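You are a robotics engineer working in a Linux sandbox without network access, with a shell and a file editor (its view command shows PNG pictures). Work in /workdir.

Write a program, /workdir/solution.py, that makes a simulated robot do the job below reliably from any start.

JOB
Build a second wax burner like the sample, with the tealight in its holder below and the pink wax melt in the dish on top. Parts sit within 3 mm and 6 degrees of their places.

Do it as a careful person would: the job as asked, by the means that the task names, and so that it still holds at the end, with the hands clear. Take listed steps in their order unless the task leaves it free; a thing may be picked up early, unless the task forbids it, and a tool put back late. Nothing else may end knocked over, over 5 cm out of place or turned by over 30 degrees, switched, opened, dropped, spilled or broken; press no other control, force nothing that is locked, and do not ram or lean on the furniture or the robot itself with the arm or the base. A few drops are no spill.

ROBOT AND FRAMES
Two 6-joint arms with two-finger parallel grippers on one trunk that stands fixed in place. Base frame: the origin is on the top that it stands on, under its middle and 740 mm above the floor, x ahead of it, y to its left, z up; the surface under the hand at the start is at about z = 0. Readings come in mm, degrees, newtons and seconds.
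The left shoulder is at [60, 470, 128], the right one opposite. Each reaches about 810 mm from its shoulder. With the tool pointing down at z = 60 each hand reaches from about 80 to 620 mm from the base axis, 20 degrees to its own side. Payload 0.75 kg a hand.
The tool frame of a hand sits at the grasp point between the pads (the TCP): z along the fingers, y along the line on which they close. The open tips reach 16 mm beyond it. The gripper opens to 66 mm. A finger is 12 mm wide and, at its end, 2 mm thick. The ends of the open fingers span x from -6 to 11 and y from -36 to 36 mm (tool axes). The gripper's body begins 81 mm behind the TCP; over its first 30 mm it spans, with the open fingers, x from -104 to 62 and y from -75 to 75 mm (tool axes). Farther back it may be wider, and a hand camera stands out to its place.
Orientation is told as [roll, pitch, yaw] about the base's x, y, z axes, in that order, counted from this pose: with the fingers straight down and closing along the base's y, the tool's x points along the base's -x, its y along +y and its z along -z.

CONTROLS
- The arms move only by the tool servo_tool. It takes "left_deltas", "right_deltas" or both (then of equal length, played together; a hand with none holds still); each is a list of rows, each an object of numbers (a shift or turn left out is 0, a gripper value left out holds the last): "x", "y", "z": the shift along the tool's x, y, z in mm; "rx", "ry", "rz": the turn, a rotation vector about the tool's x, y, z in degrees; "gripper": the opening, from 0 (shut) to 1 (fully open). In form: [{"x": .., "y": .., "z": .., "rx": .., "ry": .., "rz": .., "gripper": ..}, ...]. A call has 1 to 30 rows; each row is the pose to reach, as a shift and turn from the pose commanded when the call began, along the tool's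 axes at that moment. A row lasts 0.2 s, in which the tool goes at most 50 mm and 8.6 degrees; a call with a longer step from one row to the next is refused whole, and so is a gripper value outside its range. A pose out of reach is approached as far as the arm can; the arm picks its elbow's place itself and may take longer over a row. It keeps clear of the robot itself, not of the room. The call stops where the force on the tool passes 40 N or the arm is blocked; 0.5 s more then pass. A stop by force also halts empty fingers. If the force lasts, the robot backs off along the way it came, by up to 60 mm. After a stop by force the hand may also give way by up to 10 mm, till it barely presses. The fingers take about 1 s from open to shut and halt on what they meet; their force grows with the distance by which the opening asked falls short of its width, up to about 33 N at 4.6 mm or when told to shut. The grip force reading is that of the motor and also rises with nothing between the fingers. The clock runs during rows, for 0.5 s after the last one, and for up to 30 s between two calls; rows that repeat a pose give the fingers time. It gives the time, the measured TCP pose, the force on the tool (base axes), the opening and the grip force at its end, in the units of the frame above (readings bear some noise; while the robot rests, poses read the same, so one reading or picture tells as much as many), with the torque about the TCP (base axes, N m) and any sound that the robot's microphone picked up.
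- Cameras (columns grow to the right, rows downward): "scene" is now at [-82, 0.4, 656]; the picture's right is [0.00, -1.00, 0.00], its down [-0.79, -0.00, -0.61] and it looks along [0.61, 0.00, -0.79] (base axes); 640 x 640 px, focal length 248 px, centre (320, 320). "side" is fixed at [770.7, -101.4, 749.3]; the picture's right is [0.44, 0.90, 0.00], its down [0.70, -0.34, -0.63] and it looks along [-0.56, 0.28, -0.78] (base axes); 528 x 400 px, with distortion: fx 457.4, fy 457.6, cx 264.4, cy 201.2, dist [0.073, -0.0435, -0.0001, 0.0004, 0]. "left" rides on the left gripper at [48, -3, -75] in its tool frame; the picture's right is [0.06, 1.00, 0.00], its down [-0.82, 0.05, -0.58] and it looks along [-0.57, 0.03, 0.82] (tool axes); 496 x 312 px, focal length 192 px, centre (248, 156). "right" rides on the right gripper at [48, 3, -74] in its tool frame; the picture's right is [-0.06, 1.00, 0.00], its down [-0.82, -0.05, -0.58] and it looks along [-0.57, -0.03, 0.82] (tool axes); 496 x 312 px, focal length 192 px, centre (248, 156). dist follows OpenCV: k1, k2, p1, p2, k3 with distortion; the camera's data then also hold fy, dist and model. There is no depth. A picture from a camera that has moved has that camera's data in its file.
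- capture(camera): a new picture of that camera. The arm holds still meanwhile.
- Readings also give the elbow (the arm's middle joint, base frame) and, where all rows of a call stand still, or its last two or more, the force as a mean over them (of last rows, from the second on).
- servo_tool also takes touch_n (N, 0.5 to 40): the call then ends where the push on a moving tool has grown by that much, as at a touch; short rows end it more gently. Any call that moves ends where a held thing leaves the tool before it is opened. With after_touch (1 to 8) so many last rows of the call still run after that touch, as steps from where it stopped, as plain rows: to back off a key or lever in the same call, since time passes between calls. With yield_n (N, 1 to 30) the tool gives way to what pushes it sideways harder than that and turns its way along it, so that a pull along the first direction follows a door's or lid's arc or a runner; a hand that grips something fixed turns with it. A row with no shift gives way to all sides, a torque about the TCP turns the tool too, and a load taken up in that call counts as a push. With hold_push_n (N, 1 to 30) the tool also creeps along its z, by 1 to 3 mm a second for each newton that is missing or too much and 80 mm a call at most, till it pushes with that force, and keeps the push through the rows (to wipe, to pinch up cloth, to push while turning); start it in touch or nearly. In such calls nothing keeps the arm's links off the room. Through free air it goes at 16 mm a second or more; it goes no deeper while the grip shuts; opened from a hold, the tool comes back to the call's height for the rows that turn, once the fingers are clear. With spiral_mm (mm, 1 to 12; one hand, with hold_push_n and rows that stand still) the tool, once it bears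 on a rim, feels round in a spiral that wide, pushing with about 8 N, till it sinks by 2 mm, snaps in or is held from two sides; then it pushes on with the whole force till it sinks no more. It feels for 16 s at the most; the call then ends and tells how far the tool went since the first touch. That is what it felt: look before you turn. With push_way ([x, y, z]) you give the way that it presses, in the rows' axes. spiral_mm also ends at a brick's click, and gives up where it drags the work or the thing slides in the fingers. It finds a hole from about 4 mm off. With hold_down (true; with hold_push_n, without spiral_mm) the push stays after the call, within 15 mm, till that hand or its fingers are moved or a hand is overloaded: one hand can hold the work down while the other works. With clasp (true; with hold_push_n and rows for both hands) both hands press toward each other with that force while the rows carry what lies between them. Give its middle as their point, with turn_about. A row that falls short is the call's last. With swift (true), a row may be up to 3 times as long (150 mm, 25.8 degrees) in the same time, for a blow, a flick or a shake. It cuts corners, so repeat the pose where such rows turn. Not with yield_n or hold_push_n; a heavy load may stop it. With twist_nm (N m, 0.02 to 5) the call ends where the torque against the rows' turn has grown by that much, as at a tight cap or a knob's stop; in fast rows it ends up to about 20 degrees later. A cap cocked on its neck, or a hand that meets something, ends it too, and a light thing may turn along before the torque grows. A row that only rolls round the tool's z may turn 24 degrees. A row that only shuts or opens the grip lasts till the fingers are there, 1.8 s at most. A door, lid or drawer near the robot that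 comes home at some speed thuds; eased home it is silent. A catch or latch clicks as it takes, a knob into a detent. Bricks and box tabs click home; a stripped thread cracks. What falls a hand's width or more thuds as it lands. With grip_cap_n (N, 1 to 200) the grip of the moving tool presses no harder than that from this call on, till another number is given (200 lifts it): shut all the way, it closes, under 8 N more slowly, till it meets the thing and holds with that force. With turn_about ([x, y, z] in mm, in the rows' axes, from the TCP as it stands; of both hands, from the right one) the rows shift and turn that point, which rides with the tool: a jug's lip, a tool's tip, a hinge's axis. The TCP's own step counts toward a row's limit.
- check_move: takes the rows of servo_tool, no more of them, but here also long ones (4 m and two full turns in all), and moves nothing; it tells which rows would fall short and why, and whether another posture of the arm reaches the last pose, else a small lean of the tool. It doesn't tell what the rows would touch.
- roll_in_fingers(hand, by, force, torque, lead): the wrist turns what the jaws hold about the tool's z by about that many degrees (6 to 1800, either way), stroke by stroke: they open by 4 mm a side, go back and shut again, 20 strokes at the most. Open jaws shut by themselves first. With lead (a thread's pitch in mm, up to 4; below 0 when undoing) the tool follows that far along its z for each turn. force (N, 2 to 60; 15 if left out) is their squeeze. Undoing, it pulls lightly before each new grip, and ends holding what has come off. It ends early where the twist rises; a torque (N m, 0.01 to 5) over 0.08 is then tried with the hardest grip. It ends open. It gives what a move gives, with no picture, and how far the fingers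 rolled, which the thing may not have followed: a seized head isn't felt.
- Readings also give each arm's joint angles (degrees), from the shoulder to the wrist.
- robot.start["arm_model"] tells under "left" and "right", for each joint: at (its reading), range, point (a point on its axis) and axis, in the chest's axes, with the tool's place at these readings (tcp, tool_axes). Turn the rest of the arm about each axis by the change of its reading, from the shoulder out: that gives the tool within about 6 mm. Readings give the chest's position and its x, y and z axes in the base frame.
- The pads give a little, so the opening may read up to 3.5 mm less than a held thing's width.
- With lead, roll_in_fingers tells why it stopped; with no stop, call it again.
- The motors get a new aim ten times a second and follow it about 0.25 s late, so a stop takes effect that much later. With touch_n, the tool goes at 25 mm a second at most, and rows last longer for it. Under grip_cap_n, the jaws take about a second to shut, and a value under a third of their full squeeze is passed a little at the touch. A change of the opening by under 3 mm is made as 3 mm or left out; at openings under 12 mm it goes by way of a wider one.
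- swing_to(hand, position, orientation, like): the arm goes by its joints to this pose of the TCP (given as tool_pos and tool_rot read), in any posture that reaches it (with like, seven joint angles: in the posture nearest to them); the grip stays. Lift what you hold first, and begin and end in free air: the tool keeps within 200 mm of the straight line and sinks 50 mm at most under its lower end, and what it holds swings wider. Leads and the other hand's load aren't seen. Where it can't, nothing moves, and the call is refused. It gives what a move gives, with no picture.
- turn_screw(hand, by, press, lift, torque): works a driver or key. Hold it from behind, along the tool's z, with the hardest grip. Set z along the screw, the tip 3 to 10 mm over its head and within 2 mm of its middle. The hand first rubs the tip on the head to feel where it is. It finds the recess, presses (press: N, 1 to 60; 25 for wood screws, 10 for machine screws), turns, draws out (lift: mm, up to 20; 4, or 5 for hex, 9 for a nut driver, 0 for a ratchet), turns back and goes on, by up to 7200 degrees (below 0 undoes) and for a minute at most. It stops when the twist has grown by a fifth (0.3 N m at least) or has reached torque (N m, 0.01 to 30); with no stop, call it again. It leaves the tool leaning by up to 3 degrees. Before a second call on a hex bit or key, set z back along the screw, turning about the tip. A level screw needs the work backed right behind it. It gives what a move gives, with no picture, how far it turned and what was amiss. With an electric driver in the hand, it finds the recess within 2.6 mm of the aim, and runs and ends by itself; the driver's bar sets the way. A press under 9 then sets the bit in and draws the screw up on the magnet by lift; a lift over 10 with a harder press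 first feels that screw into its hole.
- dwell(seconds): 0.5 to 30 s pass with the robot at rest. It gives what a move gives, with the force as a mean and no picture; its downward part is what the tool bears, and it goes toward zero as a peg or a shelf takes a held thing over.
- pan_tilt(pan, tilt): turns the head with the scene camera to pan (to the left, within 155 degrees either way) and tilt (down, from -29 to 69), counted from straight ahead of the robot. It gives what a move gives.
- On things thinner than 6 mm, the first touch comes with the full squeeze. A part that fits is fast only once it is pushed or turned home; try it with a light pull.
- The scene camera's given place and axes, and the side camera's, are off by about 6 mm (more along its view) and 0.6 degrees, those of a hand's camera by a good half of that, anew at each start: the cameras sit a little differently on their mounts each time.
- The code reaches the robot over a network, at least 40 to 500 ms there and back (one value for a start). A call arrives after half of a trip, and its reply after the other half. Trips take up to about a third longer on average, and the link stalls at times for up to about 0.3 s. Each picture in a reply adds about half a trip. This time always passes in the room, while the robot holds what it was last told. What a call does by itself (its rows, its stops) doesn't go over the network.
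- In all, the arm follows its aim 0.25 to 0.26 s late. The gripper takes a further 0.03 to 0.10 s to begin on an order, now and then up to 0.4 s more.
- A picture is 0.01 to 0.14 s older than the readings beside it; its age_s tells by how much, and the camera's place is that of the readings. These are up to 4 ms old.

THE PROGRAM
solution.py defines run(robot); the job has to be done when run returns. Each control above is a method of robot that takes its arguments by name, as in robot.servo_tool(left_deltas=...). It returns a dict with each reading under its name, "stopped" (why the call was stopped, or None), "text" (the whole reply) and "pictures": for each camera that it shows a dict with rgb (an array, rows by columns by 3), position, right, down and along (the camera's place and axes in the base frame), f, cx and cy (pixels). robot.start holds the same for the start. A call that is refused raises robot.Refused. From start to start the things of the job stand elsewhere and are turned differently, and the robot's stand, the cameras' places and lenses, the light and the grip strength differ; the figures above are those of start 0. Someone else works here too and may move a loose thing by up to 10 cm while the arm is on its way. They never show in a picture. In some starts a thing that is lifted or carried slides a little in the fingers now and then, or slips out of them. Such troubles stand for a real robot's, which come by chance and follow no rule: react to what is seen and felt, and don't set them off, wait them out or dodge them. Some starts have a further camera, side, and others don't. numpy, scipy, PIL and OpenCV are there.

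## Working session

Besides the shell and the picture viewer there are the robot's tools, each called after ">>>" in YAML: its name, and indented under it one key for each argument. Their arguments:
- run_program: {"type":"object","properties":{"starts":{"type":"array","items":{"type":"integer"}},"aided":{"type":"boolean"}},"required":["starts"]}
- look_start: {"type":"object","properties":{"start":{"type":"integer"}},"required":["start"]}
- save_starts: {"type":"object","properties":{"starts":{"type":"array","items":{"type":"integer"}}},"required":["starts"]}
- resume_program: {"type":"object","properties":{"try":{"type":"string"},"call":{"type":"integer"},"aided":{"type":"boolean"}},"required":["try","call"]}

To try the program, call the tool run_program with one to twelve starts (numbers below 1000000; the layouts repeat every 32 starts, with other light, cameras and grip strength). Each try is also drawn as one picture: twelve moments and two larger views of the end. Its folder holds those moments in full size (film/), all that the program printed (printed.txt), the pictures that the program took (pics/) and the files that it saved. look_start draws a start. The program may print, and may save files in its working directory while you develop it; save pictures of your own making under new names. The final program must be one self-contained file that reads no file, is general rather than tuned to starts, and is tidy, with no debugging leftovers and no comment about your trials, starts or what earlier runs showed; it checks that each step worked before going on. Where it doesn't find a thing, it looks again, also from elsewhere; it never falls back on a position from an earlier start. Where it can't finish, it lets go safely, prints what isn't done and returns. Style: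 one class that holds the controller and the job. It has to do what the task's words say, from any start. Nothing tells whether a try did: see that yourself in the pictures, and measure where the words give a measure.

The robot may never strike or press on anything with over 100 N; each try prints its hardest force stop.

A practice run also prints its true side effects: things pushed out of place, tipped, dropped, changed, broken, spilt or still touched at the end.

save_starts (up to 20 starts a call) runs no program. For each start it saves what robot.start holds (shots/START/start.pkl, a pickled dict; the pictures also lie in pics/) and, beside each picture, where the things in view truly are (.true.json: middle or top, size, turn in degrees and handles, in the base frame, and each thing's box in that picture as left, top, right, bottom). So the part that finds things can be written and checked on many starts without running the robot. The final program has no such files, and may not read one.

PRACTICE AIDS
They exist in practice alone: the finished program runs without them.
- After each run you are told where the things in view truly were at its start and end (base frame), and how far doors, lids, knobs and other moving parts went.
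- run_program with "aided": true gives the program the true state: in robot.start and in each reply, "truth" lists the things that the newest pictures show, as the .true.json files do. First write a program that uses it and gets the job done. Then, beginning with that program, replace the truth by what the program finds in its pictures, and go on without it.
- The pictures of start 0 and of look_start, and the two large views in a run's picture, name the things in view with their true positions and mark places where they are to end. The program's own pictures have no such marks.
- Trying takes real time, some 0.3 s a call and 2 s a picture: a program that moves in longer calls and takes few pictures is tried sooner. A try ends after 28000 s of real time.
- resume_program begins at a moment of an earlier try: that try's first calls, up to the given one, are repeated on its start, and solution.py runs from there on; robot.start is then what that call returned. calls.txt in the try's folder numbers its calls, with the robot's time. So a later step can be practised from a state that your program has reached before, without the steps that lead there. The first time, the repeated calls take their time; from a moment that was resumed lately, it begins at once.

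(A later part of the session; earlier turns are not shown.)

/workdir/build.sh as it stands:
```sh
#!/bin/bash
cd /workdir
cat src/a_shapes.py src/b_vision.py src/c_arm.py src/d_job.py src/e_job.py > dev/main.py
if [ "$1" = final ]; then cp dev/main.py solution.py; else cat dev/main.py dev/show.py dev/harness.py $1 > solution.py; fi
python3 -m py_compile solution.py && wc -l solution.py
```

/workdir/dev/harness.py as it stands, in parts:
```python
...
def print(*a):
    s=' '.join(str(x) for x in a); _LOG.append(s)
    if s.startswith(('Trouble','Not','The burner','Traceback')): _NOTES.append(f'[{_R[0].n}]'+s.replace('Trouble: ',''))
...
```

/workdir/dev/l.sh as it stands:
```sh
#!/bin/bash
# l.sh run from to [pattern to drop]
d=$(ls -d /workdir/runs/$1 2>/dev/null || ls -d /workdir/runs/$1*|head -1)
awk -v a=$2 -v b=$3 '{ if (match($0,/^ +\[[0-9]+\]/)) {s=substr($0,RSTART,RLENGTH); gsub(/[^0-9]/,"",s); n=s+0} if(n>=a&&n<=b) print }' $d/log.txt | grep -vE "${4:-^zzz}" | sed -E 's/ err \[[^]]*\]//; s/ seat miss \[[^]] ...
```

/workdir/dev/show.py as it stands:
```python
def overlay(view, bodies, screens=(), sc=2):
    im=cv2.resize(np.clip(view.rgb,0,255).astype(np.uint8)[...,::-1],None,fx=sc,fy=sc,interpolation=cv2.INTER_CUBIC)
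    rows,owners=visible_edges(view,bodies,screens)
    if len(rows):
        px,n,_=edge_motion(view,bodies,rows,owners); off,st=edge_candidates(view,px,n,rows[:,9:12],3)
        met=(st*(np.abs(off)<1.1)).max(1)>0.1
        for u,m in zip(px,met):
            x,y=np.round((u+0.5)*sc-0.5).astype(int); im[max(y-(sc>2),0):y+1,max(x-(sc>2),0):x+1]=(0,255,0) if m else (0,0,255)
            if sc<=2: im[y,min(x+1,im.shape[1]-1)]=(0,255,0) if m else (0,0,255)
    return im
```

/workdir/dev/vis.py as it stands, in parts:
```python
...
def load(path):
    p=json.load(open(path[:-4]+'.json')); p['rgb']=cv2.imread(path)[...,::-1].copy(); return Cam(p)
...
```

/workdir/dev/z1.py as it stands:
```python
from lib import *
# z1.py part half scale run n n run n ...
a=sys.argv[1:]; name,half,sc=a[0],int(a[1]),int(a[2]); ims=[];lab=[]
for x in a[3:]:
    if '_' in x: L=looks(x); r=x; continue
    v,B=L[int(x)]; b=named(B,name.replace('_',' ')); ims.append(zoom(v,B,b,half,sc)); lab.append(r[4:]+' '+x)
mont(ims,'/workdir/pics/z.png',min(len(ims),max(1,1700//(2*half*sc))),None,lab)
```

View /workdir/start0/pics/000_side.png

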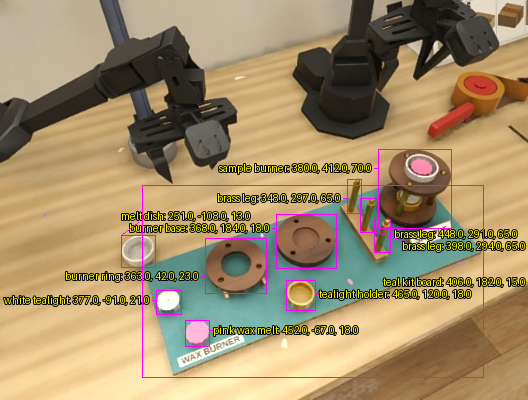

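```bash
cd /workdir && cat dev/ba2.py && cat start0/pics/000_side.true.json 2>/dev/null | head -60; ls shots | head -40; python3 -c "
import json
for t in json.load(open('shots/0/pics/000_scene.true.json'))['things'] if isinstance(json.load(open('shots/0/pics/000_scene.true.json')),dict) else json.load(open('shots/0/pics/000_scene.true.json')): print(t)
"
```

```text
from lib import *
from multiprocessing import Pool
NAMES=['holder','tealight','dish','melt','ring','base','leg']
def key(p,flank): return ('F' if flank else (round(float(length(p[:2])),1),round(float(p[2]),1)))
def one(r):
    out=[]
    for n,(v,B) in looks(r).items():
        if v.who=='calibrate': continue
        B=[b for b in B]
        for b in B:
            if b.spread is not None and not b.held: b.shape=copy(b.shape); b.shape.swell=0.3
        v.doubt=np.diag(np.square([.5,.5,.5,.12,.12,.12]))
        v,F=fit(v,B,JOB.sample[4:],0.5)
        if v.samples<150 or v.hits<0.88*v.samples: continue
        for i,b in enumerate(F):
            nm=b.name.split()[0]
            if nm not in NAMES or b.held or b.spread is None or b.spread[2]>0 or b.match<0.75 or b.seen<40: continue
            P=b.pose
            if length(eye_of(v)-P[:3,3])>190: continue
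            rows,own=visible_edges(v,[b],[x for x in F if x is not b]+JOB.sample[4:])
            if len(rows)<30: continue
            px,nr,M=edge_motion(v,[b],rows,own); off,st=edge_candidates(v,px,nr,rows[:,9:12],3)
            w=st*np.exp(-off**2/(2*1.8**2)); k=w.argmax(1); o=off[np.arange(len(k)),k]; s=w.max(1)
            loc=carry(inverse(P),rows[:,:3]); fl=np.abs(rows[:,5])>.9
            rad=np.sign((rows[:,6:8]*(rows[:,:2]-P[:2,3])).sum(1))
            small=np.abs(np.abs((rows[:,6:8]*unit(rows[:,:2]-P[:2,3])).sum(1))-1)>1e-3
            keys=[('H',round(float(p[2]),1)) if (sm or (nm in('base','ring') and 35<length(p[:2])<48)) and not f else key(p,f) for p,f,sm in zip(loc,fl,small)]
            ang=angle_between(eye_of(v)-P[:3,3],UP)
            out.append((nm,r,n,ang,keys,o,s,M[:,6:8],M[:,8],M[:,12]))
    return out
if __name__=='__main__':
    R=sum(Pool(2).map(one,sys.argv[1:]),[]); pickle.dump(R,open('/tmp/ba2.pkl','wb'))
    for nm in NAMES:
        S=[x for x in R if x[0]==nm]; K=sorted({k for x in S for k in x[4]},key=str); ix={k:i for i,k in enumerate(K)}
        g=np.zeros(2*len(K))
        for it in range(6):
            A=np.eye(2*len(K))*3; y=np.zeros(2*len(K)); cnt=np.zeros(len(K)); sq=np.zeros(len(K))
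            for _,r,n,ang,keys,o,s,Mxy,Mz,Mr in S:
                G=np.zeros((len(o),2*len(K))); j=np.array([ix[k] for k in keys]); G[np.arange(len(o)),2*j]=Mr; G[np.arange(len(o)),2*j+1]=Mz
                w=(s>.08)*1.0
                for _ in range(3):
                    xy=np.linalg.solve((Mxy.T*w)@Mxy+np.eye(2)*.1,(Mxy.T*w)@(o-G@g)); res=o-G@g-Mxy@xy; w=(s>.08)/(1+(res/.6)**2)
                Pj=np.diag(w)-(Mxy*w[:,None])@np.linalg.solve((Mxy.T*w)@Mxy+np.eye(2)*.1,(Mxy*w[:,None]).T)
                A+=G.T@Pj@G; y+=G.T@Pj@o; np.add.at(cnt,j,1); np.add.at(sq,j,w)
            g=np.linalg.solve(A,y)
        print(nm,len(S),'angles',np.percentile([x[3] for x in S],[5,50,95]))
        for k in K: print('   ',k,'out,dz',g[2*ix[k]:2*ix[k]+2],'n',int(cnt[ix[k]]),'quality',round(sq[ix[k]]/cnt[ix[k]],2))
0
1
10
11
12
13
14
15
16
17
18
19
2
20
21
22
23
24
25
26
27
28
29
3
30
31
4
5
6
7
8
9
{'name': 'burner base', 'centre': [368.0, 184.0, 18.0], 'size': [112.0, 112.0, 18.0], 'yaw': 86.0, 'tilt': 0, 'foot_top_z': [9.0, 27.0], 'box': [242, 312, 280, 345]}
{'name': 'brass leg', 'centre': [448.0, 291.0, 65.0], 'size': [13.0, 13.0, 103.0], 'yaw': 86.0, 'tilt': 0, 'foot_top_z': [14.0, 117.0], 'box': [222, 286, 234, 308]}
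{'name': 'brass leg', 'centre': [398.0, 294.0, 65.0], 'size': [13.0, 13.0, 103.0], 'yaw': 86.0, 'tilt': 0, 'foot_top_z': [14.0, 117.0], 'box': [217, 299, 230, 320]}
{'name': 'brass leg', 'centre': [348.0, 297.0, 65.0], 'size': [13.0, 13.0, 103.0], 'yaw': 86.0, 'tilt': 0, 'foot_top_z': [14.0, 117.0], 'box': [211, 312, 225, 334]}
{'name': 'tealight holder', 'centre': [465.0, 120.0, 18.0], 'size': [48.0, 48.0, 18.0], 'yaw': 86.0, 'tilt': 0, 'foot_top_z': [9.0, 27.0], 'box': [277, 298, 292, 312]}
{'name': 'white tealight', 'centre': [377.0, -91.0, 21.0], 'size': [38.0, 38.0, 23.0], 'yaw': 53.0, 'tilt': 0, 'foot_top_z': [9.0, 32.0], 'box': [344, 320, 356, 333]}
{'name': 'burner ring', 'centre': [363.0, 42.0, 23.0], 'size': [110.0, 110.0, 10.0], 'yaw': 86.0, 'tilt': 0, 'foot_top_z': [18.0, 28.0], 'box': [289, 314, 325, 345]}
{'name': 'melt dish', 'centre': [251.0, -108.0, 13.0], 'size': [58.0, 58.0, 26.0], 'yaw': -75.0, 'tilt': 0, 'foot_top_z': [0.0, 26.0], 'box': [348, 352, 370, 374]}
{'name': 'pink wax melt', 'centre': [452.0, -67.0, 18.0], 'size': [39.0, 39.0, 18.0], 'yaw': -41.0, 'tilt': 0, 'foot_top_z': [9.0, 27.0], 'box': [336, 303, 347, 314]}
{'name': 'sample burner', 'centre': [380.0, 412.0, 70.0], 'size': [112.0, 112.0, 122.0], 'yaw': 86.0, 'tilt': 0, 'foot_top_z': [9.0, 131.0], 'box': [154, 290, 209, 341]}
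{'name': 'teal kit board', 'centre': [406.0, 182.0, 15.0], 'size': [600.0, 210.0, 29.0], 'yaw': 86.0, 'tilt': 0, 'foot_top_z': [0.0, 29.0], 'box': [159, 292, 359, 355]}
```

```bash
cd /workdir && ./build.sh && grep -n "tealight" runs/012_start2/log.txt | grep -E "==|plan" ; dev/l.sh 012_start2 40 120 'settle|grip' | cut -c1-230
```

```text
1521 solution.py
58:== tealight sight 37 62.4
64:  plan tealight right cost 52 q [ 47.4  45.3  61.3 -22.5  57.   58.9] lean 42 spot None 0.7s
73:  plan tealight right cost 54 q [ 48.9  45.4  62.1 -26.1  56.4  60.1] lean 42 spot None 0.8s
74:== tealight pick 46 84.9
89:== tealight put 56 104.9
 [40] park n=28 miss [-1.6 2.1 0.5 -1.4 0.9 -0.] F [2.1 -0.2 1.8] w 66.1
 [41] travel n=22 miss [2.1 5.2 0.1 -1.2 0.5 -0.2] F [0.2 -0.9 -0.4] w 66.1
 [46] look right calibrate tool [-240.6 149.9 195.4] w 66.1 corr [-3.7 -2.7 5.1 2.9 -1.1 -0.8] hits 1158/1303 base:0.91/154 holder:1.00/79 leg 1:0.91/92 leg 2:0.93/92 leg 3:0.96/92 ring:0.99/161 melt:
 tealight at [-237.4 -122.9 5.2] ax(-1.4,-15.8) TRUE-est [0.7 2. -0.3] tilt 15 base [-0.4 0.3 -0.]
 mount right [49.4 2.9 -83.1]
 plan tealight right cost 54 q [48.9 45.4 62.1 -26.1 56.4 60.1] lean 42 spot None 0.8s
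== tealight pick 46 84.9
 [47] travel n=16 miss [2.8 0.9 -1.3 0.4 -0.2 0.2] F [2. 2.8 -0.4] w 58.1
 [48] look right pick tool [-238.2 -109.2 65.] w 58.1 corr [-2.7 -2.9 -1.7 0.4 0.4 -0.1] hits 195/206 tealight:0.96/84
 tealight at [-236.9 -122. 5.7] ax(0.0,-17.4) TRUE-est [-0.1 1.4 -0.7] tilt 15 base [-0.4 0.3 -0.]
 [51] look right pick tool [-236.7 -118.4 48.9] w 58.1 corr [0.1 -0.4 -0.2 0.3 0 0.] hits 181/190 tealight:0.94/84
 tealight at [-237. -121.2 5.7] ax(0.6,-17.4) TRUE-est [-0.1 0.6 -0.7] tilt 15 base [-0.4 0.3 -0.]
 [53] look right pick tool [-236.2 -124. 31.6] w 58.1 corr [0.2 0.4 -0.3 0.3 0 -0.] hits 179/187 tealight:0.96/84
 tealight at [-236.9 -120.6 5.7] ax(0.6,-17.6) TRUE-est [-0.3 0.1 -0.7] tilt 15 base [-0.4 0.3 -0.]
 [55] pick n=7 miss [-0.5 0.2 -4.4 0.4 0.5 -0.4] F [-0.3 -1.8 -1.1] w 36.8
 [56] look right check_load tool [-237.3 -124.3 61.8] w 36.8 corr [-0.7 -0.4 0.5 0 -0.1 0.] hits 151/157 tealight:0.97/72
 tealight held [-13.6 0.2 -21.5] ax(42.4,-0.3) at [-237.7 -120.7 36.6] ax(0.7,-18.4) TRUE-est [0.6 0.3 -1.5] tilt 15 base [-0.4 0.3 -0.]
== tealight put 56 104.9
 [57] travel n=17 miss [-0.9 -1.5 -2.4 -0.3 0.5 -0.1] F [-1.4 -2.8 -0.8] w 36.8
 [58] look right check_load tool [-1.1 39.2 78.7] w 36.8 corr [2.8 0.3 1. -0.7 -0.1 0.1] hits 458/490 base:0.85/96 holder:0.96/48 tealight:0.93/74 leg 2:0.89/53 leg 3:0.97/72
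 tealight held [-14.4 0.2 -19.5] ax(42.2,-1.0) at [1. 37.7 54.6] ax(-0.1,0.5) TRUE-est [3.1 -1.8 -3.1] tilt 2 base [-0.4 -0.2 -0.]
 [61] look right check_load tool [-1.2 39.5 68.9] w 36.8 corr [0.4 0.1 0 0. -0.1 -0.] hits 446/485 base:0.78/101 holder:0.95/38 tealight:0.99/77 leg 2:0.87/55 leg 3:0.92/73
 tealight held [-14.9 0.2 -18.6] ax(42.3,-0.9) at [0 38.4 45.2] ax(0.1,0.6) TRUE-est [4. -2.5 -3.7] tilt 2 base [-0.5 -0.3 -0.]
 [62] put n=5 miss [1.3 -0.7 6.8 -0.5 -0.5 0.1] F [-3.8 -6.9 4.9] w 36.8
 [63] look right check_load tool [0.7 39.1 66.6] w 36.8 corr [0.1 0.2 0.1 0 0. -0.] hits 435/491 base:0.65/103 holder:0.89/38 tealight:0.97/78 leg 2:0.88/56 leg 3:0.91/74
 tealight held [-15. 0.2 -18.3] ax(42.2,-0.9) at [1.9 38.2 43.] ax(-0.6,0.4) TRUE-est [4.2 -3.3 -3.5] tilt 3 base [-1. -0.2 -0.]
 [64] put n=2 miss [0.1 0 -0.2 0.2 0.2 -0.2] F [-1.1 -1.3 -1.8] w 36.8
 [66] look right check_load tool [0.6 38.7 69.5] w 36.8 corr [0.3 -0.5 0.6 -0.2 -0.1 0.] hits 445/490 base:0.69/100 holder:0.90/39 tealight:1.00/79 leg 2:0.91/55 leg 3:0.94/72
 tealight held [-15.2 0.2 -17.9] ax(42.2,-0.9) at [1.3 38. 46.] ax(-0.2,0.3) TRUE-est [4.7 -3.1 -3.5] tilt 3 base [-0.8 -0.1 -0.]
 [67] put n=5 miss [1. -0.5 7.5 -0.3 -0.8 -0.1] F [-0.4 -0.9 4.7] w 36.8
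 [68] look right check_load tool [0.9 38.8 66.5] w 36.8 corr [0 0.3 -0.8 0.1 0 0.] hits 452/493 base:0.76/101 holder:0.89/38 tealight:0.99/80 leg 2:0.93/56 leg 3:0.89/74
 tealight held [-15.2 0.2 -17.9] ax(42.0,-0.8) at [1.8 38.2 43.1] ax(-0.9,0.4) TRUE-est [4.4 -3.3 -3.6] tilt 3 base [-0.7 -0.2 -0.]
 [69] put n=2 miss [-0.1 0 -2.9 0.1 0.1 -0.] F [-1.4 -0.4 -2.] w 36.8
 [71] look right check_load tool [0.2 38.2 68.2] w 36.8 corr [0.2 -0.6 0.6 -0.2 -0.1 -0.] hits 459/489 base:0.77/100 holder:0.97/38 tealight:1.00/80 leg 2:0.95/55 leg 3:0.97/74
 tealight held [-15.2 0.2 -17.8] ax(42.1,-0.9) at [0.8 37.7 44.8] ax(-0.1,0.1) TRUE-est [4.2 -2.7 -4.3] tilt 2 base [-1.1 0.4 -0.]
 [72] put n=4 miss [1.1 -2.3 7.2 -0.5 -0.8 -0.2] F [-0.5 -0.6 4.5] w 36.8
 [73] look right check_load tool [1.4 37.3 66.3] w 36.8 corr [0 0.7 -0.7 0.1 0 0.] hits 441/490 base:0.68/101 holder:0.92/39 tealight:0.99/80 leg 2:0.93/54 leg 3:0.89/74
 tealight held [-15.2 0.2 -17.8] ax(42.1,-0.8) at [2.1 36.6 42.9] ax(-0.7,0.5) TRUE-est [4. -3.7 -3.4] tilt 3 base [-1.1 0 -0.]
 [74] put n=2 miss [0.2 0.4 -3. 0 0 0.1] F [0.4 1.7 -1.3] w 36.8
 [77] look right check_load tool [0.1 38.2 66.4] w 36.8 corr [-0.3 -0.1 -0.4 0 0.1 -0.] hits 450/493 base:0.76/100 holder:0.92/37 tealight:0.99/80 leg 2:0.89/54 leg 3:0.91/82
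 tealight held [-15.2 0.2 -17.9] ax(42.1,-0.8) at [0.7 37.7 43.] ax(-0.0,0.0) TRUE-est [3.3 -2.7 -3.5] tilt 2 base [-1.4 0.4 -0.]
 [78] put n=4 miss [1.7 -1.7 6. -0.4 -1. -0.2] F [0.9 1. 4.2] w 36.8
 [79] look right check_load tool [2.3 37.5 66.2] w 36.8 corr [0.2 0.1 0.5 0 -0.1 0.] hits 452/487 base:0.76/99 holder:0.95/39 tealight:0.99/79 leg 2:0.90/52 leg 3:0.97/73
 tealight held [-15.1 0.2 -17.9] ax(42.0,-0.8) at [3.3 36.8 42.8] ax(-1.1,0.5) TRUE-est [3.9 -2.9 -3.3] tilt 3 base [-1.2 0.4 -0.]
 [80] put n=2 miss [-0.5 0.4 -2.7 0.1 0.3 -0.1] F [0.1 1.1 -2.] w 36.8
 [82] look right check_load tool [0.1 38.4 66.7] w 36.8 corr [0 0.1 -0.1 0 0 -0.] hits 462/493 base:0.81/100 holder:0.92/38 tealight:1.00/80 leg 2:0.91/53 leg 3:0.98/82
 tealight held [-15.1 0.1 -17.9] ax(41.8,-0.7) at [0.7 37.9 43.3] ax(-0.4,0.1) TRUE-est [4.4 -2.9 -3.8] tilt 2 base [-1.3 0.4 -0.]
 [83] put n=4 miss [0.9 -1.5 6.5 -0.3 -0.8 -0.1] F [-1.1 -4.1 2.7] w 36.8
 [84] look right check_load tool [1.3 37.5 66.3] w 36.8 corr [0.2 -0.2 0.1 0 0 0.] hits 448/488 base:0.78/101 holder:0.92/39 tealight:0.99/80 leg 2:0.90/52 leg 3:0.89/74
 tealight held [-15.1 0.2 -17.9] ax(41.7,-0.8) at [2.1 36.9 42.9] ax(-1.0,0.4) TRUE-est [4. -3. -3.4] tilt 3 base [-1.4 0.4 -0.]
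 [85] put n=2 miss [-0.3 0 -2. 0.1 0.3 -0.1] F [-1.2 -1.6 -1.9] w 36.8
 [87] release n=4 miss [-0.2 0 -4.1 0.2 0.4 0.] F [0.1 0 -1.5] w 41.6
 [88] release n=4 miss [-0.3 0.1 -7.1 0.2 0.4 -0.1] F [-0.1 1.6 -0.2] w 41.6
 [90] look right judge tool [-15.2 48.2 91.8] w 65.8 corr [0.3 0.2 -0.1 -0.1 0.1 -0.] hits 571/708 base:0.81/122 holder:0.62/73 tealight:0.57/63 leg 2:0.86/92 leg 3:0.90/92
 tealight at [2.5 39.4 24.9] ax(-1.8,0.4) TRUE-est [-2.2 -1.5 8.6] tilt 34 base [-2. 0.3 -0.]
 judged tealight built
 plan leg 1 left cost 16 q [44.6 0.9 118.4 -17.1 64.4 -87.7] lean 12 spot None 0.2s
== leg 1 pick 90 154.8
 [92] park n=35 miss [0.1 2.7 1.6 -0.9 -1.7 0.1] F [0. 0.8 0.9] w 65.8
 [94] travel n=30 miss [0.4 0.3 -1.9 -0.2 -0.9 -0.] F [-0.3 -0.7 0.] w 32.9
 [95] look left pick tool [96.2 82.6 161.8] w 32.9 corr [0. 1.9 0.4 -0.5 -0.5 0.1] hits 468/474 base:1.00/69 holder:0.78/27 tealight:1.00/22 leg 1:1.00/34 leg 2:1.00/89 leg 3:1.00/35
 leg 1 at [112.1 65.2 14.] ax(-0.1,0.3) TRUE-est [0. -0.4 -0.5] tilt 0 base [-0.1 0.3 -0.]
 [97] look left pick tool [98.8 77.4 142.9] w 32.9 corr [-0.5 -1. 0.3 -0.2 0.1 -0.1] hits 478/481 base:0.98/63 holder:1.00/20 leg 1:0.99/86 leg 2:0.99/89 leg 3:1.00/29
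 leg 1 at [112.1 65.3 14.] ax(-0.1,0.2) TRUE-est [0 -0.5 -0.5] tilt 0 base [0.1 0.1 -0.]
 [101] look left pick tool [108.3 70.3 87.] w 32.9 corr [0.6 0.6 -0.4 0.2 0 0.] hits 336/348 base:1.00/36 leg 1:0.86/86 leg 2:1.00/88 leg 3:1.00/20
 leg 1 at [112.1 65.3 14.] ax(-0.0,0.0) TRUE-est [-0.1 -0.3 -0.5] tilt 0 base [0.4 -0.2 -0.]
 [103] pick n=7 miss [0.7 1.3 -2.1 0.4 -0.1 -0.1] F [-0.5 -0.1 -3.4] w 11.9
 [104] look left check_load tool [108.5 71.1 117.1] w 11.9 corr [-0.1 0 0.3 0 0 0.] hits 369/393 base:1.00/55 leg 1:0.69/67 leg 2:1.00/88 leg 3:1.00/36
 leg 1 held [9.1 0.5 -72.6] ax(-11.9,-0.5) at [112.7 66.8 44.2] ax(0.1,0.1) TRUE-est [0.2 0.1 -0.7] tilt 0 base [0.1 -0.2 -0.]
== leg 1 put 104 187.0
 [105] travel n=22 miss [0.4 -0.6 -1.4 0 -0.1 -0.3] F [-1.9 1.8 -1.9] w 11.9
 [106] look left check_load tool [-3.4 76.5 113.9] w 11.9 corr [0 1.2 0.3 0.3 0.3 -0.1] hits 433/470 base:0.99/84 holder:0.94/18 leg 1:0.61/67 leg 2:1.00/53 leg 3:1.00/44 ring:1.00/18
 leg 1 held [9.1 0.9 -72.8] ax(-11.9,-0.8) at [1.1 80.9 40.8] ax(-0.1,-0.1) TRUE-est [-1. -0.8 -0.3] tilt 0 base [-0.6 -0.1 -0.]
 [108] look left check_load tool [-4. 75.7 104.3] w 11.9 corr [0.1 0.2 -0.1 0.1 -0.1 0.1] hits 404/439 base:0.99/79 holder:0.94/18 leg 1:0.63/67 leg 2:1.00/46 leg 3:1.00/37 ring:1.00/17
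 leg 1 held [9.1 1. -73.2] ax(-11.7,-0.8) at [0.7 80. 30.8] ax(-0.3,-0.1) TRUE-est [-0.4 -0.9 -0.3] tilt 0 base [-0.7 -0.1 -0.]
 [109] put n=7 miss [-0.6 0.3 2.7 0.2 -0.1 0.2] F [-0.6 -0.3 6.4] w 11.9
 [110] look left check_load tool [-4.4 75.9 88.9] w 11.9 corr [-0.3 -0.4 -0.3 -0.1 0 -0.] hits 349/379 base:0.99/76 leg 1:0.62/66 leg 2:1.00/35 leg 3:1.00/27 ring:1.00/18
 leg 1 held [9.1 0.8 -73.2] ax(-11.7,-0.6) at [-0.1 80.3 15.4] ax(0.0,-0.2) TRUE-est [-0.9 -1.1 0.1] tilt 0 base [-0.2 -0.1 -0.]
 [112] release n=4 miss [0.7 1.2 -2.5 0.3 -0.2 -0.] F [-0.2 0.5 -1.6] w 20.6
 [113] release n=7 miss [1. 0.6 -3.1 0.2 -0.3 0.2] F [-0.5 0 -0.3] w 20.6
 [115] look left judge tool [-12. 66.4 158.5] w 65.5 corr [0.2 0.5 0.3 0 0.1 0.] hits 962/1029 base:1.00/128 holder:0.82/80 tealight:0.67/67 leg 1:0.97/86 leg 2:0.89/90 leg 3:0.84/89 ring:0.97/139 mel
 leg 1 at [-2.8 76.4 16.1] ax(1.6,2.2) TRUE-est [0.4 0.6 -0.5] tilt 0 base [0.2 0.3 -0.]
 judged leg 1 loose
 plan leg 1 left cost 1 q [50.9 11.6 102.4 -3.6 66.5 1.] lean 0 spot None 0.0s
== leg 1 pick 115 207.3
 [116] travel n=5 miss [-0.4 -0.4 0.3 0.1 0 0.2] F [1.3 -1.3 0.3] w 32.5
 [117] look left pick tool [-1.7 79.4 168.5] w 32.5 corr [-0.1 0 0.1 0 -0.1 -0.1] hits 731/807 base:1.00/122 holder:0.80/66 tealight:0.48/58 leg 1:0.86/90 leg 2:0.94/90 leg 3:0.86/92 ring:0.98/50
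 leg 1 at [-0.1 79. 15.5] ax(-0.3,0.7) TRUE-est [-0.7 -0.6 -0.] tilt 0 base [0.3 0.2 -0.]
 [119] look left pick tool [-2.1 78.3 146.] w 32.5 corr [-0.1 -0.1 -0.4 -0.1 0 0.] hits 709/748 base:1.00/119 holder:0.85/53 tealight:0.80/44 leg 1:0.94/89 leg 2:0.87/86 leg 3:0.93/75 ring:0.98/53
 leg 1 at [-0.3 79.7 15.7] ax(-0.1,0.3) TRUE-est [-0.6 -1. -0.2] tilt 0 base [0.1 0.1 -0.]
```

```bash
cd /workdir/dev && python3 z1.py tealight 55 5 012_start2 53 56 58 71 90 115
```

```text
(no output)
```

View /workdir/pics/z.png

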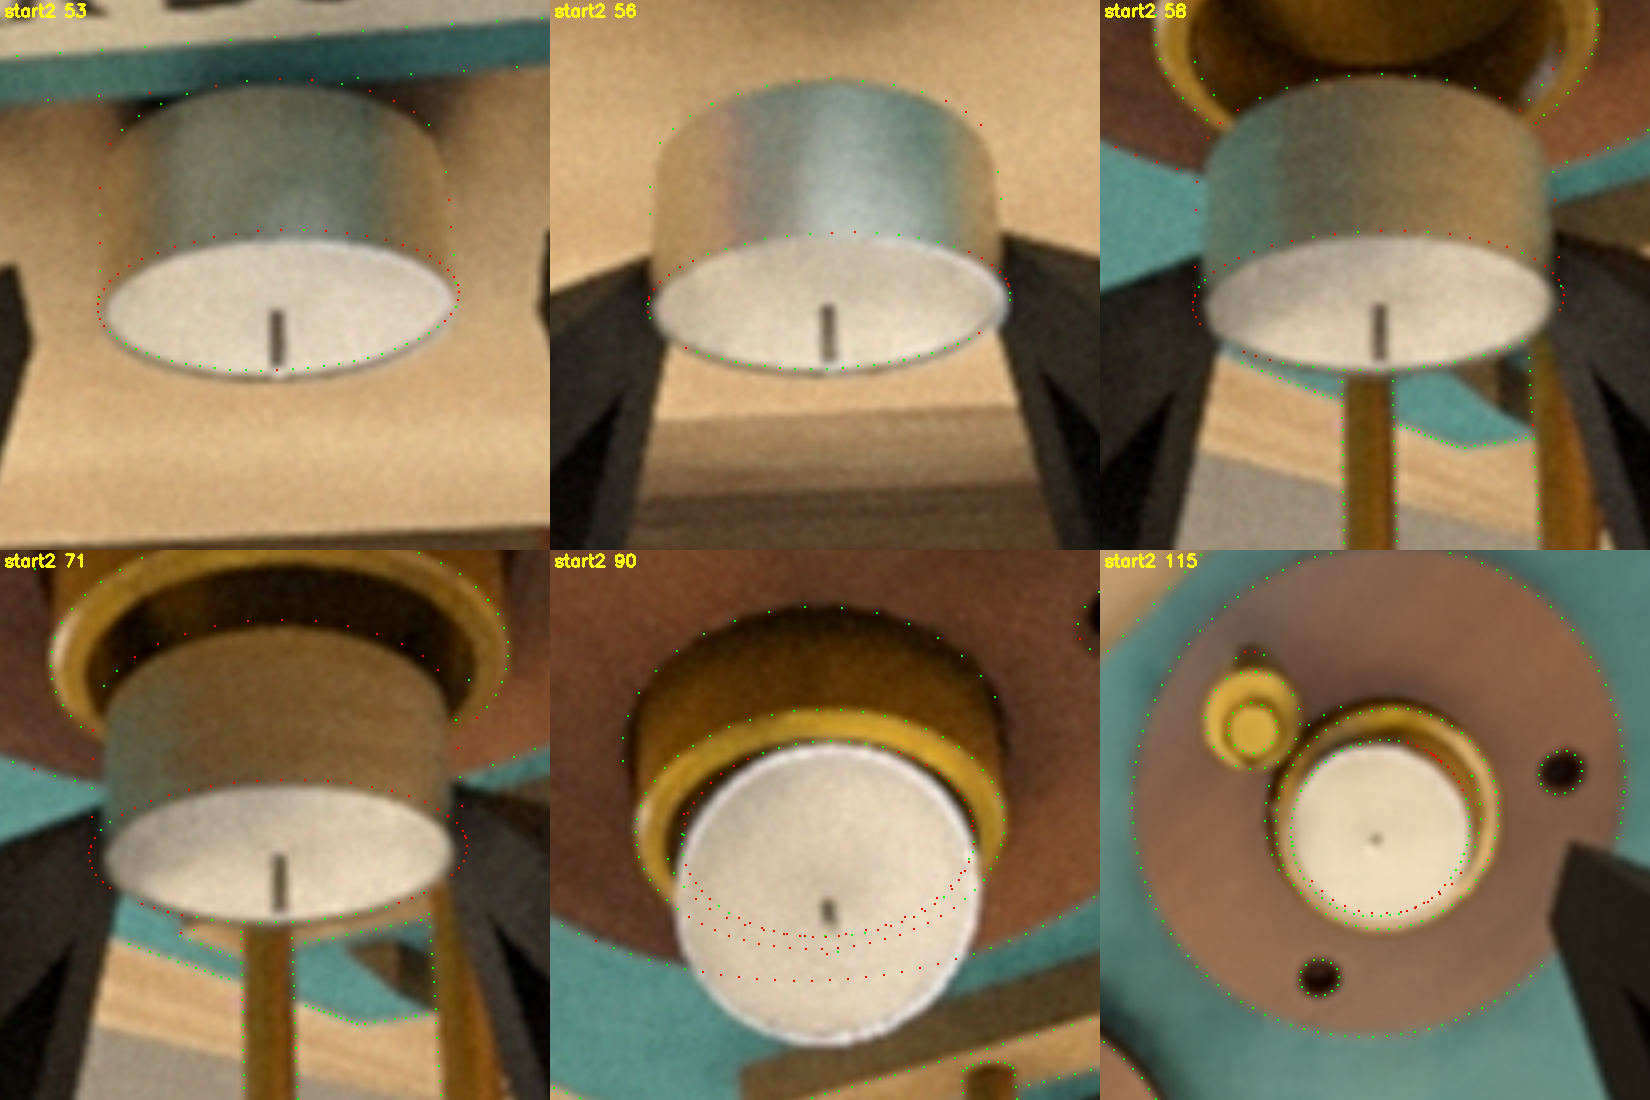

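```bash
cd /workdir && for r in 012_start11 012_start6; do echo "#### $r"; grep -E "^==|Trouble|!!|judged|mount|search" runs/$r/log.txt | cut -c1-150 | awk '{printf "%s | ", $0} END{print ""}' | sed -E 's/ +/ /g; s/ yaw [-0-9.]+//g; s/ax\([^)]*\)//g' | cut -c1-3300; done; grep -oE "^ +\[[0-9]+\] look|base \[[^]]*\]$" runs/012_start11/log.txt | paste - - | awk 'NR%3==0' | tr -s ' ' | tr '\n' ' ' | cut -c1-1500
```

```text
#### 012_start11
 search dish True [-297.3 1.3 9. ]  1.00/120 TRUE [-297.1 3.8 22. ] tilt 0 | search holder True [151.2 -86.2 9. ]  0.98/58 TRUE [151.5 -85.4 18. ] tilt 0 | search melt True [-342.5 167.1 0. ]  1.00/72 TRUE [-340. 170.1 9. ] tilt 0 | search tealight True [-350.7 -82.6 0. ]  1.00/85 TRUE [-350.7 -79.1 12. ] tilt 0 | == holder sight 5 7.2 | == calibrate left 5 | mount left [ 49.3 -2.6 -71.9] | search holder True [151.9 -85. 9. ]  1.00/80 TRUE [151.5 -85.4 18. ] tilt 0 | == holder pick 13 20.4 | == holder put 27 38.2 | judged holder built | == tealight sight 39 56.7 | == calibrate right 39 | mount right [ 46.1 4.3 -73.7] | search dish True [-297.5 2.1 9. ]  1.00/77 TRUE [-297.1 3.8 22. ] tilt 0 | search tealight True [-351. -81.7 0. ]  0.99/80 TRUE [-350.7 -79.1 12. ] tilt 0 | == tealight pick 48 75.0 | == tealight put 58 89.5 | judged tealight loose | == tealight pick 71 108.3 | == tealight put 85 135.1 | judged tealight loose | == tealight pick 134 193.2 | Trouble: the fingers missed the tealight | == tealight pick 143 205.0 | Trouble: the fingers missed the tealight | == tealight pick 153 217.5 | Trouble: the fingers missed the tealight | == tealight pick 163 229.8 | Trouble: the fingers missed the tealight | == tealight pick 172 241.1 | Trouble: the fingers missed the tealight | == tealight pick 181 252.3 | Trouble: the fingers missed the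 tealight | == tealight pick 190 263.9 | Trouble: the fingers missed the tealight | == tealight pick 200 276.6 | Trouble: the fingers missed the tealight | == tealight pick 212 292.1 | Trouble: the fingers missed the tealight | == tealight pick 221 303.3 | Trouble: the fingers missed the tealight | == tealight pick 231 316.2 | Trouble: the fingers missed the tealight | == leg 1 pick 240 327.6 | == leg 1 put 249 343.4 | judged leg 1 built | == leg 2 pick 260 362.4 | == leg 2 put 269 374.8 | judged leg 2 built | == leg 3 pick 280 390.7 | == leg 3 put 290 404.3 | judged leg 3 built | 
#### 012_start6
 search dish True [-230.2 -101.9 9. ]  1.00/120 TRUE [-229.3 -101. 22. ] tilt 0 | search holder True [-156.6 -93.7 9. ]  0.98/92 TRUE [-156.4 -92.7 18. ] tilt 0 | search melt True [-281.4 -17.8 9. ]  1.00/74 TRUE [-280.7 -16.9 18. ] tilt 0 | search tealight True [-249.4 142.9 0. ]  1.00/82 TRUE [-248.6 144.7 12. ] tilt 0 | == holder sight 5 13.1 | == calibrate left 5 | mount left [ 44.8 -1.3 -62.4] | search dish True [-230.5 -100.7 9. ]  0.99/120 TRUE [-229.3 -101. 22. ] tilt 0 | search holder True [-157.1 -92.4 9. ]  0.98/90 TRUE [-156.4 -92.7 18. ] tilt 0 | == holder pick 13 28.0 | == holder put 27 50.6 | judged holder built | == tealight sight 71 116.0 | search tealight True [-249.1 145.3 0. ]  0.94/80 TRUE [-248.6 144.7 12. ] tilt 0 | == tealight pick 73 120.7 | == tealight put 82 135.6 | judged tealight built | == leg 1 pick 121 193.8 | == leg 1 put 131 213.0 | judged leg 1 built | == leg 2 pick 144 235.7 | == leg 2 put 154 252.2 | judged leg 2 built | == leg 3 pick 169 276.6 | == leg 3 put 178 291.4 | judged leg 3 built | == ring pick 191 314.2 | == ring put 205 343.3 | judged ring built | == dish pick 218 368.9 | search dish True [-191.9 -60.1 9. ]  0.84/67 TRUE [-191. -61.3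 22. ] tilt 0 | Trouble: the dish has moved | == dish pick 221 377.1 | == dish put 235 397.9 | judged dish built | == melt sight 247 418.5 | search melt True [-281.7 -16.4 9. ]  0.89/73 TRUE [-280.7 -16.9 18. ] tilt 0 | == calibrate right 249 | mount right [ 45.1 3.7 -74.5] | == melt pick 257 441.8 | == melt put 269 465.1 | judged melt loose | == melt pick 281 484.9 | == melt put 295 516.6 | search melt True [ -6.2 25.7 122.7]  0.88/56 TRUE [ -7.5 26.9 150. ] tilt 6 | judged melt loose | == melt pick 310 546.7 | search melt True [-17. 38.1 135.2]  0.83/54 TRUE [-15.6 31.7 154. ] tilt 20 | Trouble: the melt has moved | == melt pick 313 557.4 | search melt False 0.27/60 TRUE [-15.4 22.7 164. ] tilt 20 | Trouble: the melt is not where it was | == melt find 316 566.6 | search melt False 0.27/60 TRUE [-16.5 30.7 165. ] tilt 23 | search melt True [-562.2 81.4 0. ]  0.59/74 TRUE [304. 62.3 224. ] tilt 24 | == melt sight 321 576.1 | !! 322 None ['heard: thud'] | search melt False 0.59/74 TRUE [585.6 144.2 18. ] tilt 82 | Trouble: the melt is not where it was | == melt find 323 580.2 | search melt False 0.59/74 TRUE [585.6 144.2 18. ] tilt 82 | search melt False 0.59/74 TRUE [585.6 144.2 18. ] tilt 82 | search melt False 0.59/74 TRUE [585.6 144.2 18. ] tilt 82 | search melt False 0.59/74 TRUE [585.6 144.2 18. ] tilt 82 | search melt False 0.59/74 TRUE [585.6 144.2 18. ] tilt 82 | search melt False 0.59/74 TRUE [585.6 144.2 18. ] tilt 82 | search melt False 0.59/74 TRUE [585.6 144.2 18. ] tilt 82 | search melt False 0.59/74 TRUE [585.6 144.2 18. ] tilt 82 | search melt False 0.59/74 TRUE [585.6 144.2 18. ] tilt 82 | search melt False 0.59/74 TRUE [585.6 144.2 18. ] tilt 82 | search melt False 0.59/74 TRUE [585.6 144.2 18. ] tilt 82 | search melt False 0.59/74 TRUE [585.6 144.2 18.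 ] tilt 82 | search melt False 0.59/74 TRUE [585.6 144.2 18. ] tilt 82 | search melt True [-551.9 86.2 0. ]  0.63/76 TRUE [585.6 144.2 18. ] tilt 82 | == melt pick 353 640.2 | search melt False 0.03/60 TRUE [585.6 144.2 18. ] tilt 82 | Trouble: the melt is not where it was | == melt find 357 652.3 
 [15] look	base [ 0.2 -0.1 -0. ]  [27] look	base [ 0.2 -0.1 -0. ]  [34] look	base [-0.1 -0. 0. ]  [48] look	base [-0.4 0.2 0. ]  [55] look	base [-0.4 0.2 0. ]  [64] look	base [-1.1 0.9 -0. ]  [75] look	base [-1.1 0.6 -0. ]  [85] look	base [-1.1 0.6 -0. ]  [91] look	base [ 0.1 0.1 -0. ]  [101] look	base [ 0.3 0.2 -0. ]  [111] look	base [ 0.2 0.3 -0. ]  [120] look	base [ 0.4 -0.6 -0. ]  [128] look	base [ 0.5 -0.5 -0. ]  [138] look	base [ 0.6 -0.3 -0. ]  [148] look	base [ 0. 0.2 -0. ]  [158] look	base [ 0.5 -0.6 -0. ]  [167] look	base [ 0.4 -0.5 -0. ]  [176] look	base [ 0.4 -0.2 -0. ]  [185] look	base [ 0.5 0.2 -0. ]  [194] look	base [ 0.6 -0.4 -0. ]  [206] look	base [ 0.6 -0.2 -0. ]  [216] look	base [ 0.3 -0.2 -0. ]  [225] look	base [-0.1 -0.4 -0. ]  [235] look	base [-0.3 -0.3 -0. ]  [244] look	base [ 0.6 -0.1 -0. ]  [251] look	base [ 0. -0.1 -0. ]  [260] look	base [-0.1 0. -0. ]  [266] look	base [ 0.6 -0. -0. ]  [273] look	base [-0.4 0.1 -0. ]  [282] look	base [ 0.2 0.1 -0. ]  [290] look	base [ 0.3 0.1 -0. ]  [296] look	base [-0.2 -0.4 -0. ] 
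```

```bash
cd /workdir && python3 - <<'E'
import pickle,glob,numpy as np
for d in sorted(glob.glob('runs/01[012]*')):
    try: D=pickle.load(open(d+'/dump.pkl','rb'))
    except Exception as e: continue
    L=D[1]
    for i,(k,a,o) in enumerate(L):
        if o.get('stopped') and 'left the tool' in o['stopped']:
            h='left' if 'left_deltas' in a else 'right'
            # find grip call
            j=i
            while not ('grip_cap_n' in L[j][1] and L[j][1][h+'_deltas'][0].get('gripper')==0): j-=1
            print(d,i+1,h,'rows',len(a[h+'_deltas']),'t since grip',round(o['time']-L[j][2]['time'],1),'grip pos',L[j][2][h+'_tool_pos'],'now',o[h+'_tool_pos'],'w',L[j][2][h+'_width'],o[h+'_width'],'| ',o['text'][:260].replace('\n',' / '))
E
```

```text
runs/010_start3 124 left rows 5 t since grip 0.0 grip pos [344.7, 222.6, 61.8] now [344.7, 222.6, 61.8] w 0.8 0.8 |  time: 224.0 / left_tool_pos: [344.7, 222.6, 61.8] / left_tool_rot: [-4.2, -19.7, -48.7] / left_ft_force: [-1.6, 0.4, 0.4] / left_mean force: [0.15, 0.35, 1.45] / left_torque: [0.02, -0.08, 0.04] / left_width: 0.8 / left_grip_force: 17.3 / left_joint angles: [36.7, 2.1, 0.0, 1
runs/011_start1 24 left rows 11 t since grip 5.4 grip pos [456.8, 98.5, 34.9] now [367.5, 172.1, 70.3] w 46.9 12.1 |  time: 41.7 / left_tool_pos: [367.5, 172.1, 70.3] / left_tool_rot: [-2.1, 2.2, -39.0] / left_ft_force: [0.2, 1.0, 1.9] / left_torque: [0.05, 0.0, 0.0] / left_width: 12.1 / left_grip_force: 0.1 / left_joint angles: [43.0, 20.3, 0.0, 93.0, 2.4, 68.7, 3.1] / left_elbow: [176.9, 3
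runs/011_start2 27 left rows 12 t since grip 5.7 grip pos [452.9, 115.4, 31.7] now [353.5, 176.0, 68.7] w 45.5 11.5 |  time: 49.2 / left_tool_pos: [353.5, 176.0, 68.7] / left_tool_rot: [2.8, 4.1, -50.0] / left_ft_force: [0.6, 0.3, 1.3] / left_torque: [0.01, 0.02, -0.03] / left_width: 11.5 / left_grip_force: 0.1 / left_joint angles: [46.5, 19.4, 0.0, 95.0, -3.2, 69.7, -2.4] / left_elbow: [167.
runs/012_start12 204 left rows 20 t since grip 6.1 grip pos [486.9, -35.6, 42.2] now [487.4, -37.2, 110.4] w 56.5 0.0 |  time: 387.2 / left_tool_pos: [487.4, -37.2, 110.4] / left_tool_rot: [3.5, -32.8, -51.0] / left_ft_force: [0.0, 0.2, -0.4] / left_torque: [-0.05, -0.04, -0.02] / left_width: 0.0 / left_grip_force: 23.7 / left_joint angles: [50.9, 45.5, 0.0, 47.9, -4.3, 53.9, 2.4] / left_elbow:
runs/012_start2 219 right rows 9 t since grip 2.1 grip pos [310.9, -142.3, 35.8] now [311.5, -142.8, 67.9] w 57.0 15.0 |  time: 386.6 / left_tool_pos: [322.3, 472.4, 260.3] / left_tool_rot: [1.9, 2.3, -4.0] / left_ft_force: [0.6, -0.1, 1.0] / left_torque: [0.01, 0.03, -0.03] / left_width: 66.1 / left_grip_force: 0.0 / left_joint angles: [1.0, -16.6, 0.0, 101.4, -2.1, 97.5, -3.3] / left_elbow: [3
```

```bash
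cd /workdir && for r in 011_start0 011_start3 011_start4 012_start1 012_start2 012_start8 012_start10 012_start12 012_start13 012_start14; do echo "## $r"; awk '/^== melt put/{f=1} f' runs/$r/log.txt | grep -E "melt (held|at)" | tail -3 | sed -E 's/ +/ /g; s/ yaw [-0-9.]+//g; s/ at \[[^]]*\]//; s/ base \[[^]]*\]//' | cut -c1-150; grep -E "dish at" runs/$r/log.txt | tail -1 | sed -E 's/ +/ /g; s/ yaw [-0-9.]+//g; s/ at \[[^]]*\]//; s/ base \[[^]]*\]//'; done; ls runs/012_start12 | grep -v "^L"
```

```text
## 011_start0
 melt held [ -2.7 0.1 -27.1] ax(-4.8,-0.7) ax(0.5,0.7) seat miss [-1.6 -0.3 25.4 -0.7 0.5 0. ] TRUE-est [-1.8 -0.2 1.6] tilt 5
 melt held [ -2.6 0.1 -27. ] ax(-5.9,-0.8) ax(0.6,0.7) seat miss [-0.3 0.1 25.8 -0.7 0.6 0. ] TRUE-est [-2.1 -1.4 2.2] tilt 6
 melt held [ -2.8 0.2 -27.1] ax(-2.8,-0.9) ax(-2.0,-1.8) seat miss [-0.4 -0.4 8.4 1.8 -2. -0. ] TRUE-est [-1.5 -0.7 1.6] tilt 6
## 011_start3
 melt held [ -2.7 -1.1 -28.2] ax(-5.7,-0.5) ax(-0.6,-0.5) seat miss [ 0.1 0.8 26.2 0.5 -0.6 -0. ] TRUE-est [-1.3 -1.3 0.8] tilt 8
 melt held [ -2.5 -0.8 -28.2] ax(-5.8,-0.5) ax(0.0,0.0) seat miss [ 0.6 -1.1 8. -0. 0. 0. ] TRUE-est [-0.7 -1.4 1. ] tilt 8
 melt held [ -2.6 -0.7 -28.3] ax(-5.7,-0.6) ax(-0.1,-0.1) seat miss [ 0.5 -0.5 8.5 0.1 -0.1 0. ] TRUE-est [-0.8 -1. 1.5] tilt 8
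## 011_start4
 melt held [ -2.3 -0.2 -27.5] ax(-1.8,0.1) ax(-1.5,-1.4) seat miss [-1.6 1. 37.1 1.4 -1.5 0. ] TRUE-est [-1.5 -0.9 0.9] tilt 4
 melt held [ -2.5 -0.2 -27.6] ax(-0.4,0.0) ax(-1.0,-1.0) seat miss [-0.5 -0. 24.7 1. -1. 0. ] TRUE-est [-0.9 -0.9 1.3] tilt 2
 melt held [ -2.6 -0.1 -27.5] ax(-0.2,-0.3) ax(-0.5,0.0) seat miss [ 0.4 -0.3 8.8 -0. -0.5 0. ] TRUE-est [-1.7 -0.8 1.2] tilt 1
## 012_start1
 melt held [ -1.6 -0. -29.2] ax(-9.7,-0.1) ax(1.2,1.8) seat miss [-2. -0.1 26.9 -1.8 1.2 0. ] TRUE-est [-1.3 -1.2 2.1] tilt 8
 melt held [ -1.2 -0.2 -29.2] ax(-10.8,0.0) ax(0.7,1.0) seat miss [-0.5 0. 26.4 -1. 0.7 0. ] TRUE-est [-0.9 -1. 2.6] tilt 10
 melt held [ -1. -0.1 -29.3] ax(-11.0,-0.2) ax(0.0,0.3) seat miss [-0.9 0. 5. -0.3 0. 0. ] TRUE-est [-1.5 -0.8 3. ] tilt 11
## 012_start2
 melt held [ 5.8 -0.5 -28.6] ax(-38.9,1.1) ax(-1.3,2.5) seat miss [-0.9 -1.8 36.9 -2.5 -1.3 0. ] TRUE-est [-1.1 0. 5.1] tilt 36
 melt held [ 5.8 -0.6 -27.9] ax(-42.0,1.2) ax(-1.4,2.8) seat miss [ 0.1 -0.9 26.6 -2.8 -1.4 -0. ] TRUE-est [-1.1 0. 4.4] tilt 39
 melt held [ 6.1 -0.4 -27.4] ax(-41.6,1.0) ax(0.2,-0.6) seat miss [ 0.4 0.9 7.6 0.6 0.2 -0. ] TRUE-est [-1.6 0.7 4.4] tilt 42
## 012_start8
 melt held [ -2.7 0.5 -28.3] ax(-4.0,-0.6) ax(-0.1,1.1) seat miss [ 0.2 -0. 26.5 -1.1 -0.1 -0. ] TRUE-est [-2.1 -1. 0.5] tilt 5
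 melt held [ -2.6 0.7 -28.5] ax(-0.8,-2.1) ax(-2.7,-1.8) seat miss [-1.5 -0.5 7. 1.8 -2.7 -0. ] TRUE-est [-0.8 -1.1 -0. ] tilt 5
 melt held [ -2.8 0.9 -28.7] ax(0.1,-3.1) ax(-1.3,-0.2) seat miss [ 0.3 0.4 8.1 0.2 -1.3 0. ] TRUE-est [-1. -1. 0.9] tilt 2
## 012_start10
 melt held [ -2.8 -0.2 -28.2] ax(-2.6,-0.1) ax(0.2,0.1) seat miss [ 0.1 -1.2 25.5 -0.1 0.2 0. ] TRUE-est [-1. -0.9 0.5] tilt 3
 melt held [ -2.9 -0.2 -28.5] ax(-1.7,0.2) ax(-0.0,-0.8) seat miss [-0.2 -0.8 25.3 0.8 -0. 0. ] TRUE-est [-0.7 -1.3 0.7] tilt 3
 melt held [ -3. -0.1 -28.6] ax(0.1,0.7) ax(-0.6,-1.9) seat miss [-0.5 0.5 9.5 1.9 -0.6 0. ] TRUE-est [-1.4 -0.4 0.6] tilt 2
## 012_start12
 melt held [ -1.3 -0. -27.7] ax(-7.2,-0.3) ax(-0.9,-0.6) seat miss [-0.4 1.4 6. 0.6 -0.9 0. ] TRUE-est [-1. -0.7 2. ] tilt 8
 melt held [ -1.9 0.1 -27.7] ax(-2.2,-0.9) ax(-3.9,-2.8) seat miss [ 0.1 1.1 7.8 2.9 -3.9 -0. ] TRUE-est [-1.1 -0.2 2.3] tilt 7
 melt held [ -2.2 0.2 -27.6] ax(-0.7,-0.9) ax(-1.0,-1.0) seat miss [ 1. -0.2 8.4 1. -1. -0. ] TRUE-est [-0.3 -0.1 1.6] tilt 2
## 012_start13
 melt held [ -3.1 0. -27.9] ax(-2.0,-0.1) ax(-1.0,-2.0) seat miss [-3.8 2.4 37. 2. -1. 0. ] TRUE-est [-1.2 -0.2 1. ] tilt 5
 melt held [ -3.3 -0. -28. ] ax(-0.0,-0.5) ax(-1.6,-0.9) seat miss [ 0. 0.5 26.9 0.9 -1.6 -0. ] TRUE-est [-1.1 -0.7 1.1] tilt 2
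 melt held [ -3.4 0. -28. ] ax(0.7,-0.7) ax(-0.4,-0.3) seat miss [ 0.3 -0.5 8.9 0.3 -0.4 -0. ] TRUE-est [-1.6 -0.9 1.1] tilt 1
## 012_start14
 melt held [ -3.6 0. -25.4] ax(-5.6,0.2) ax(0.6,0.6) seat miss [ 0.6 -0. 25.7 -0.6 0.6 -0. ] TRUE-est [-1.7 -0.1 1.3] tilt 5
 melt held [ -3.8 -0. -25.5] ax(-3.2,0.2) ax(-1.3,-1.8) seat miss [ 1.1 -0.5 9.7 1.8 -1.3 -0. ] TRUE-est [-0.8 -0.2 1.3] tilt 6
 melt held [ -4.1 0.1 -25.6] ax(-0.6,-0.5) ax(-1.7,-1.9) seat miss [ 0.1 0. 10. 1.9 -1.7 -0. ] TRUE-est [-1. 0.2 2. ] tilt 4
calls.txt
dump.pkl
film
film.png
log.txt
pics
printed.txt
solution.py
```

```bash
cd /workdir/dev && for r in 012_start2 012_start1; do awk '/^== melt pick/{f=1} f' ../runs/$r/log.txt | grep -oE "^ +\[[0-9]+\] look [a-z]+ [a-z_]+" | awk '{printf "%s%s ", $1,substr($4,1,1)}'; echo; done
```

```text
[274]p [277]p [279]p [282]c [284]c [288]c [290]c [295]j [299]p [301]p [304]p [307]c [309]c [312]c [314]c [317]c [319]c [324]j 
[269]p [272]p [274]p [277]c [279]c [283]c [285]c [290]j [295]p [297]p [300]p [303]c [305]c [309]c [313]c [315]c [320]j 
```

```bash
cd /workdir/dev && python3 z1.py melt 55 5 012_start2 279 282 290 307 319 012_start1 274
```

```text
(no output)
```

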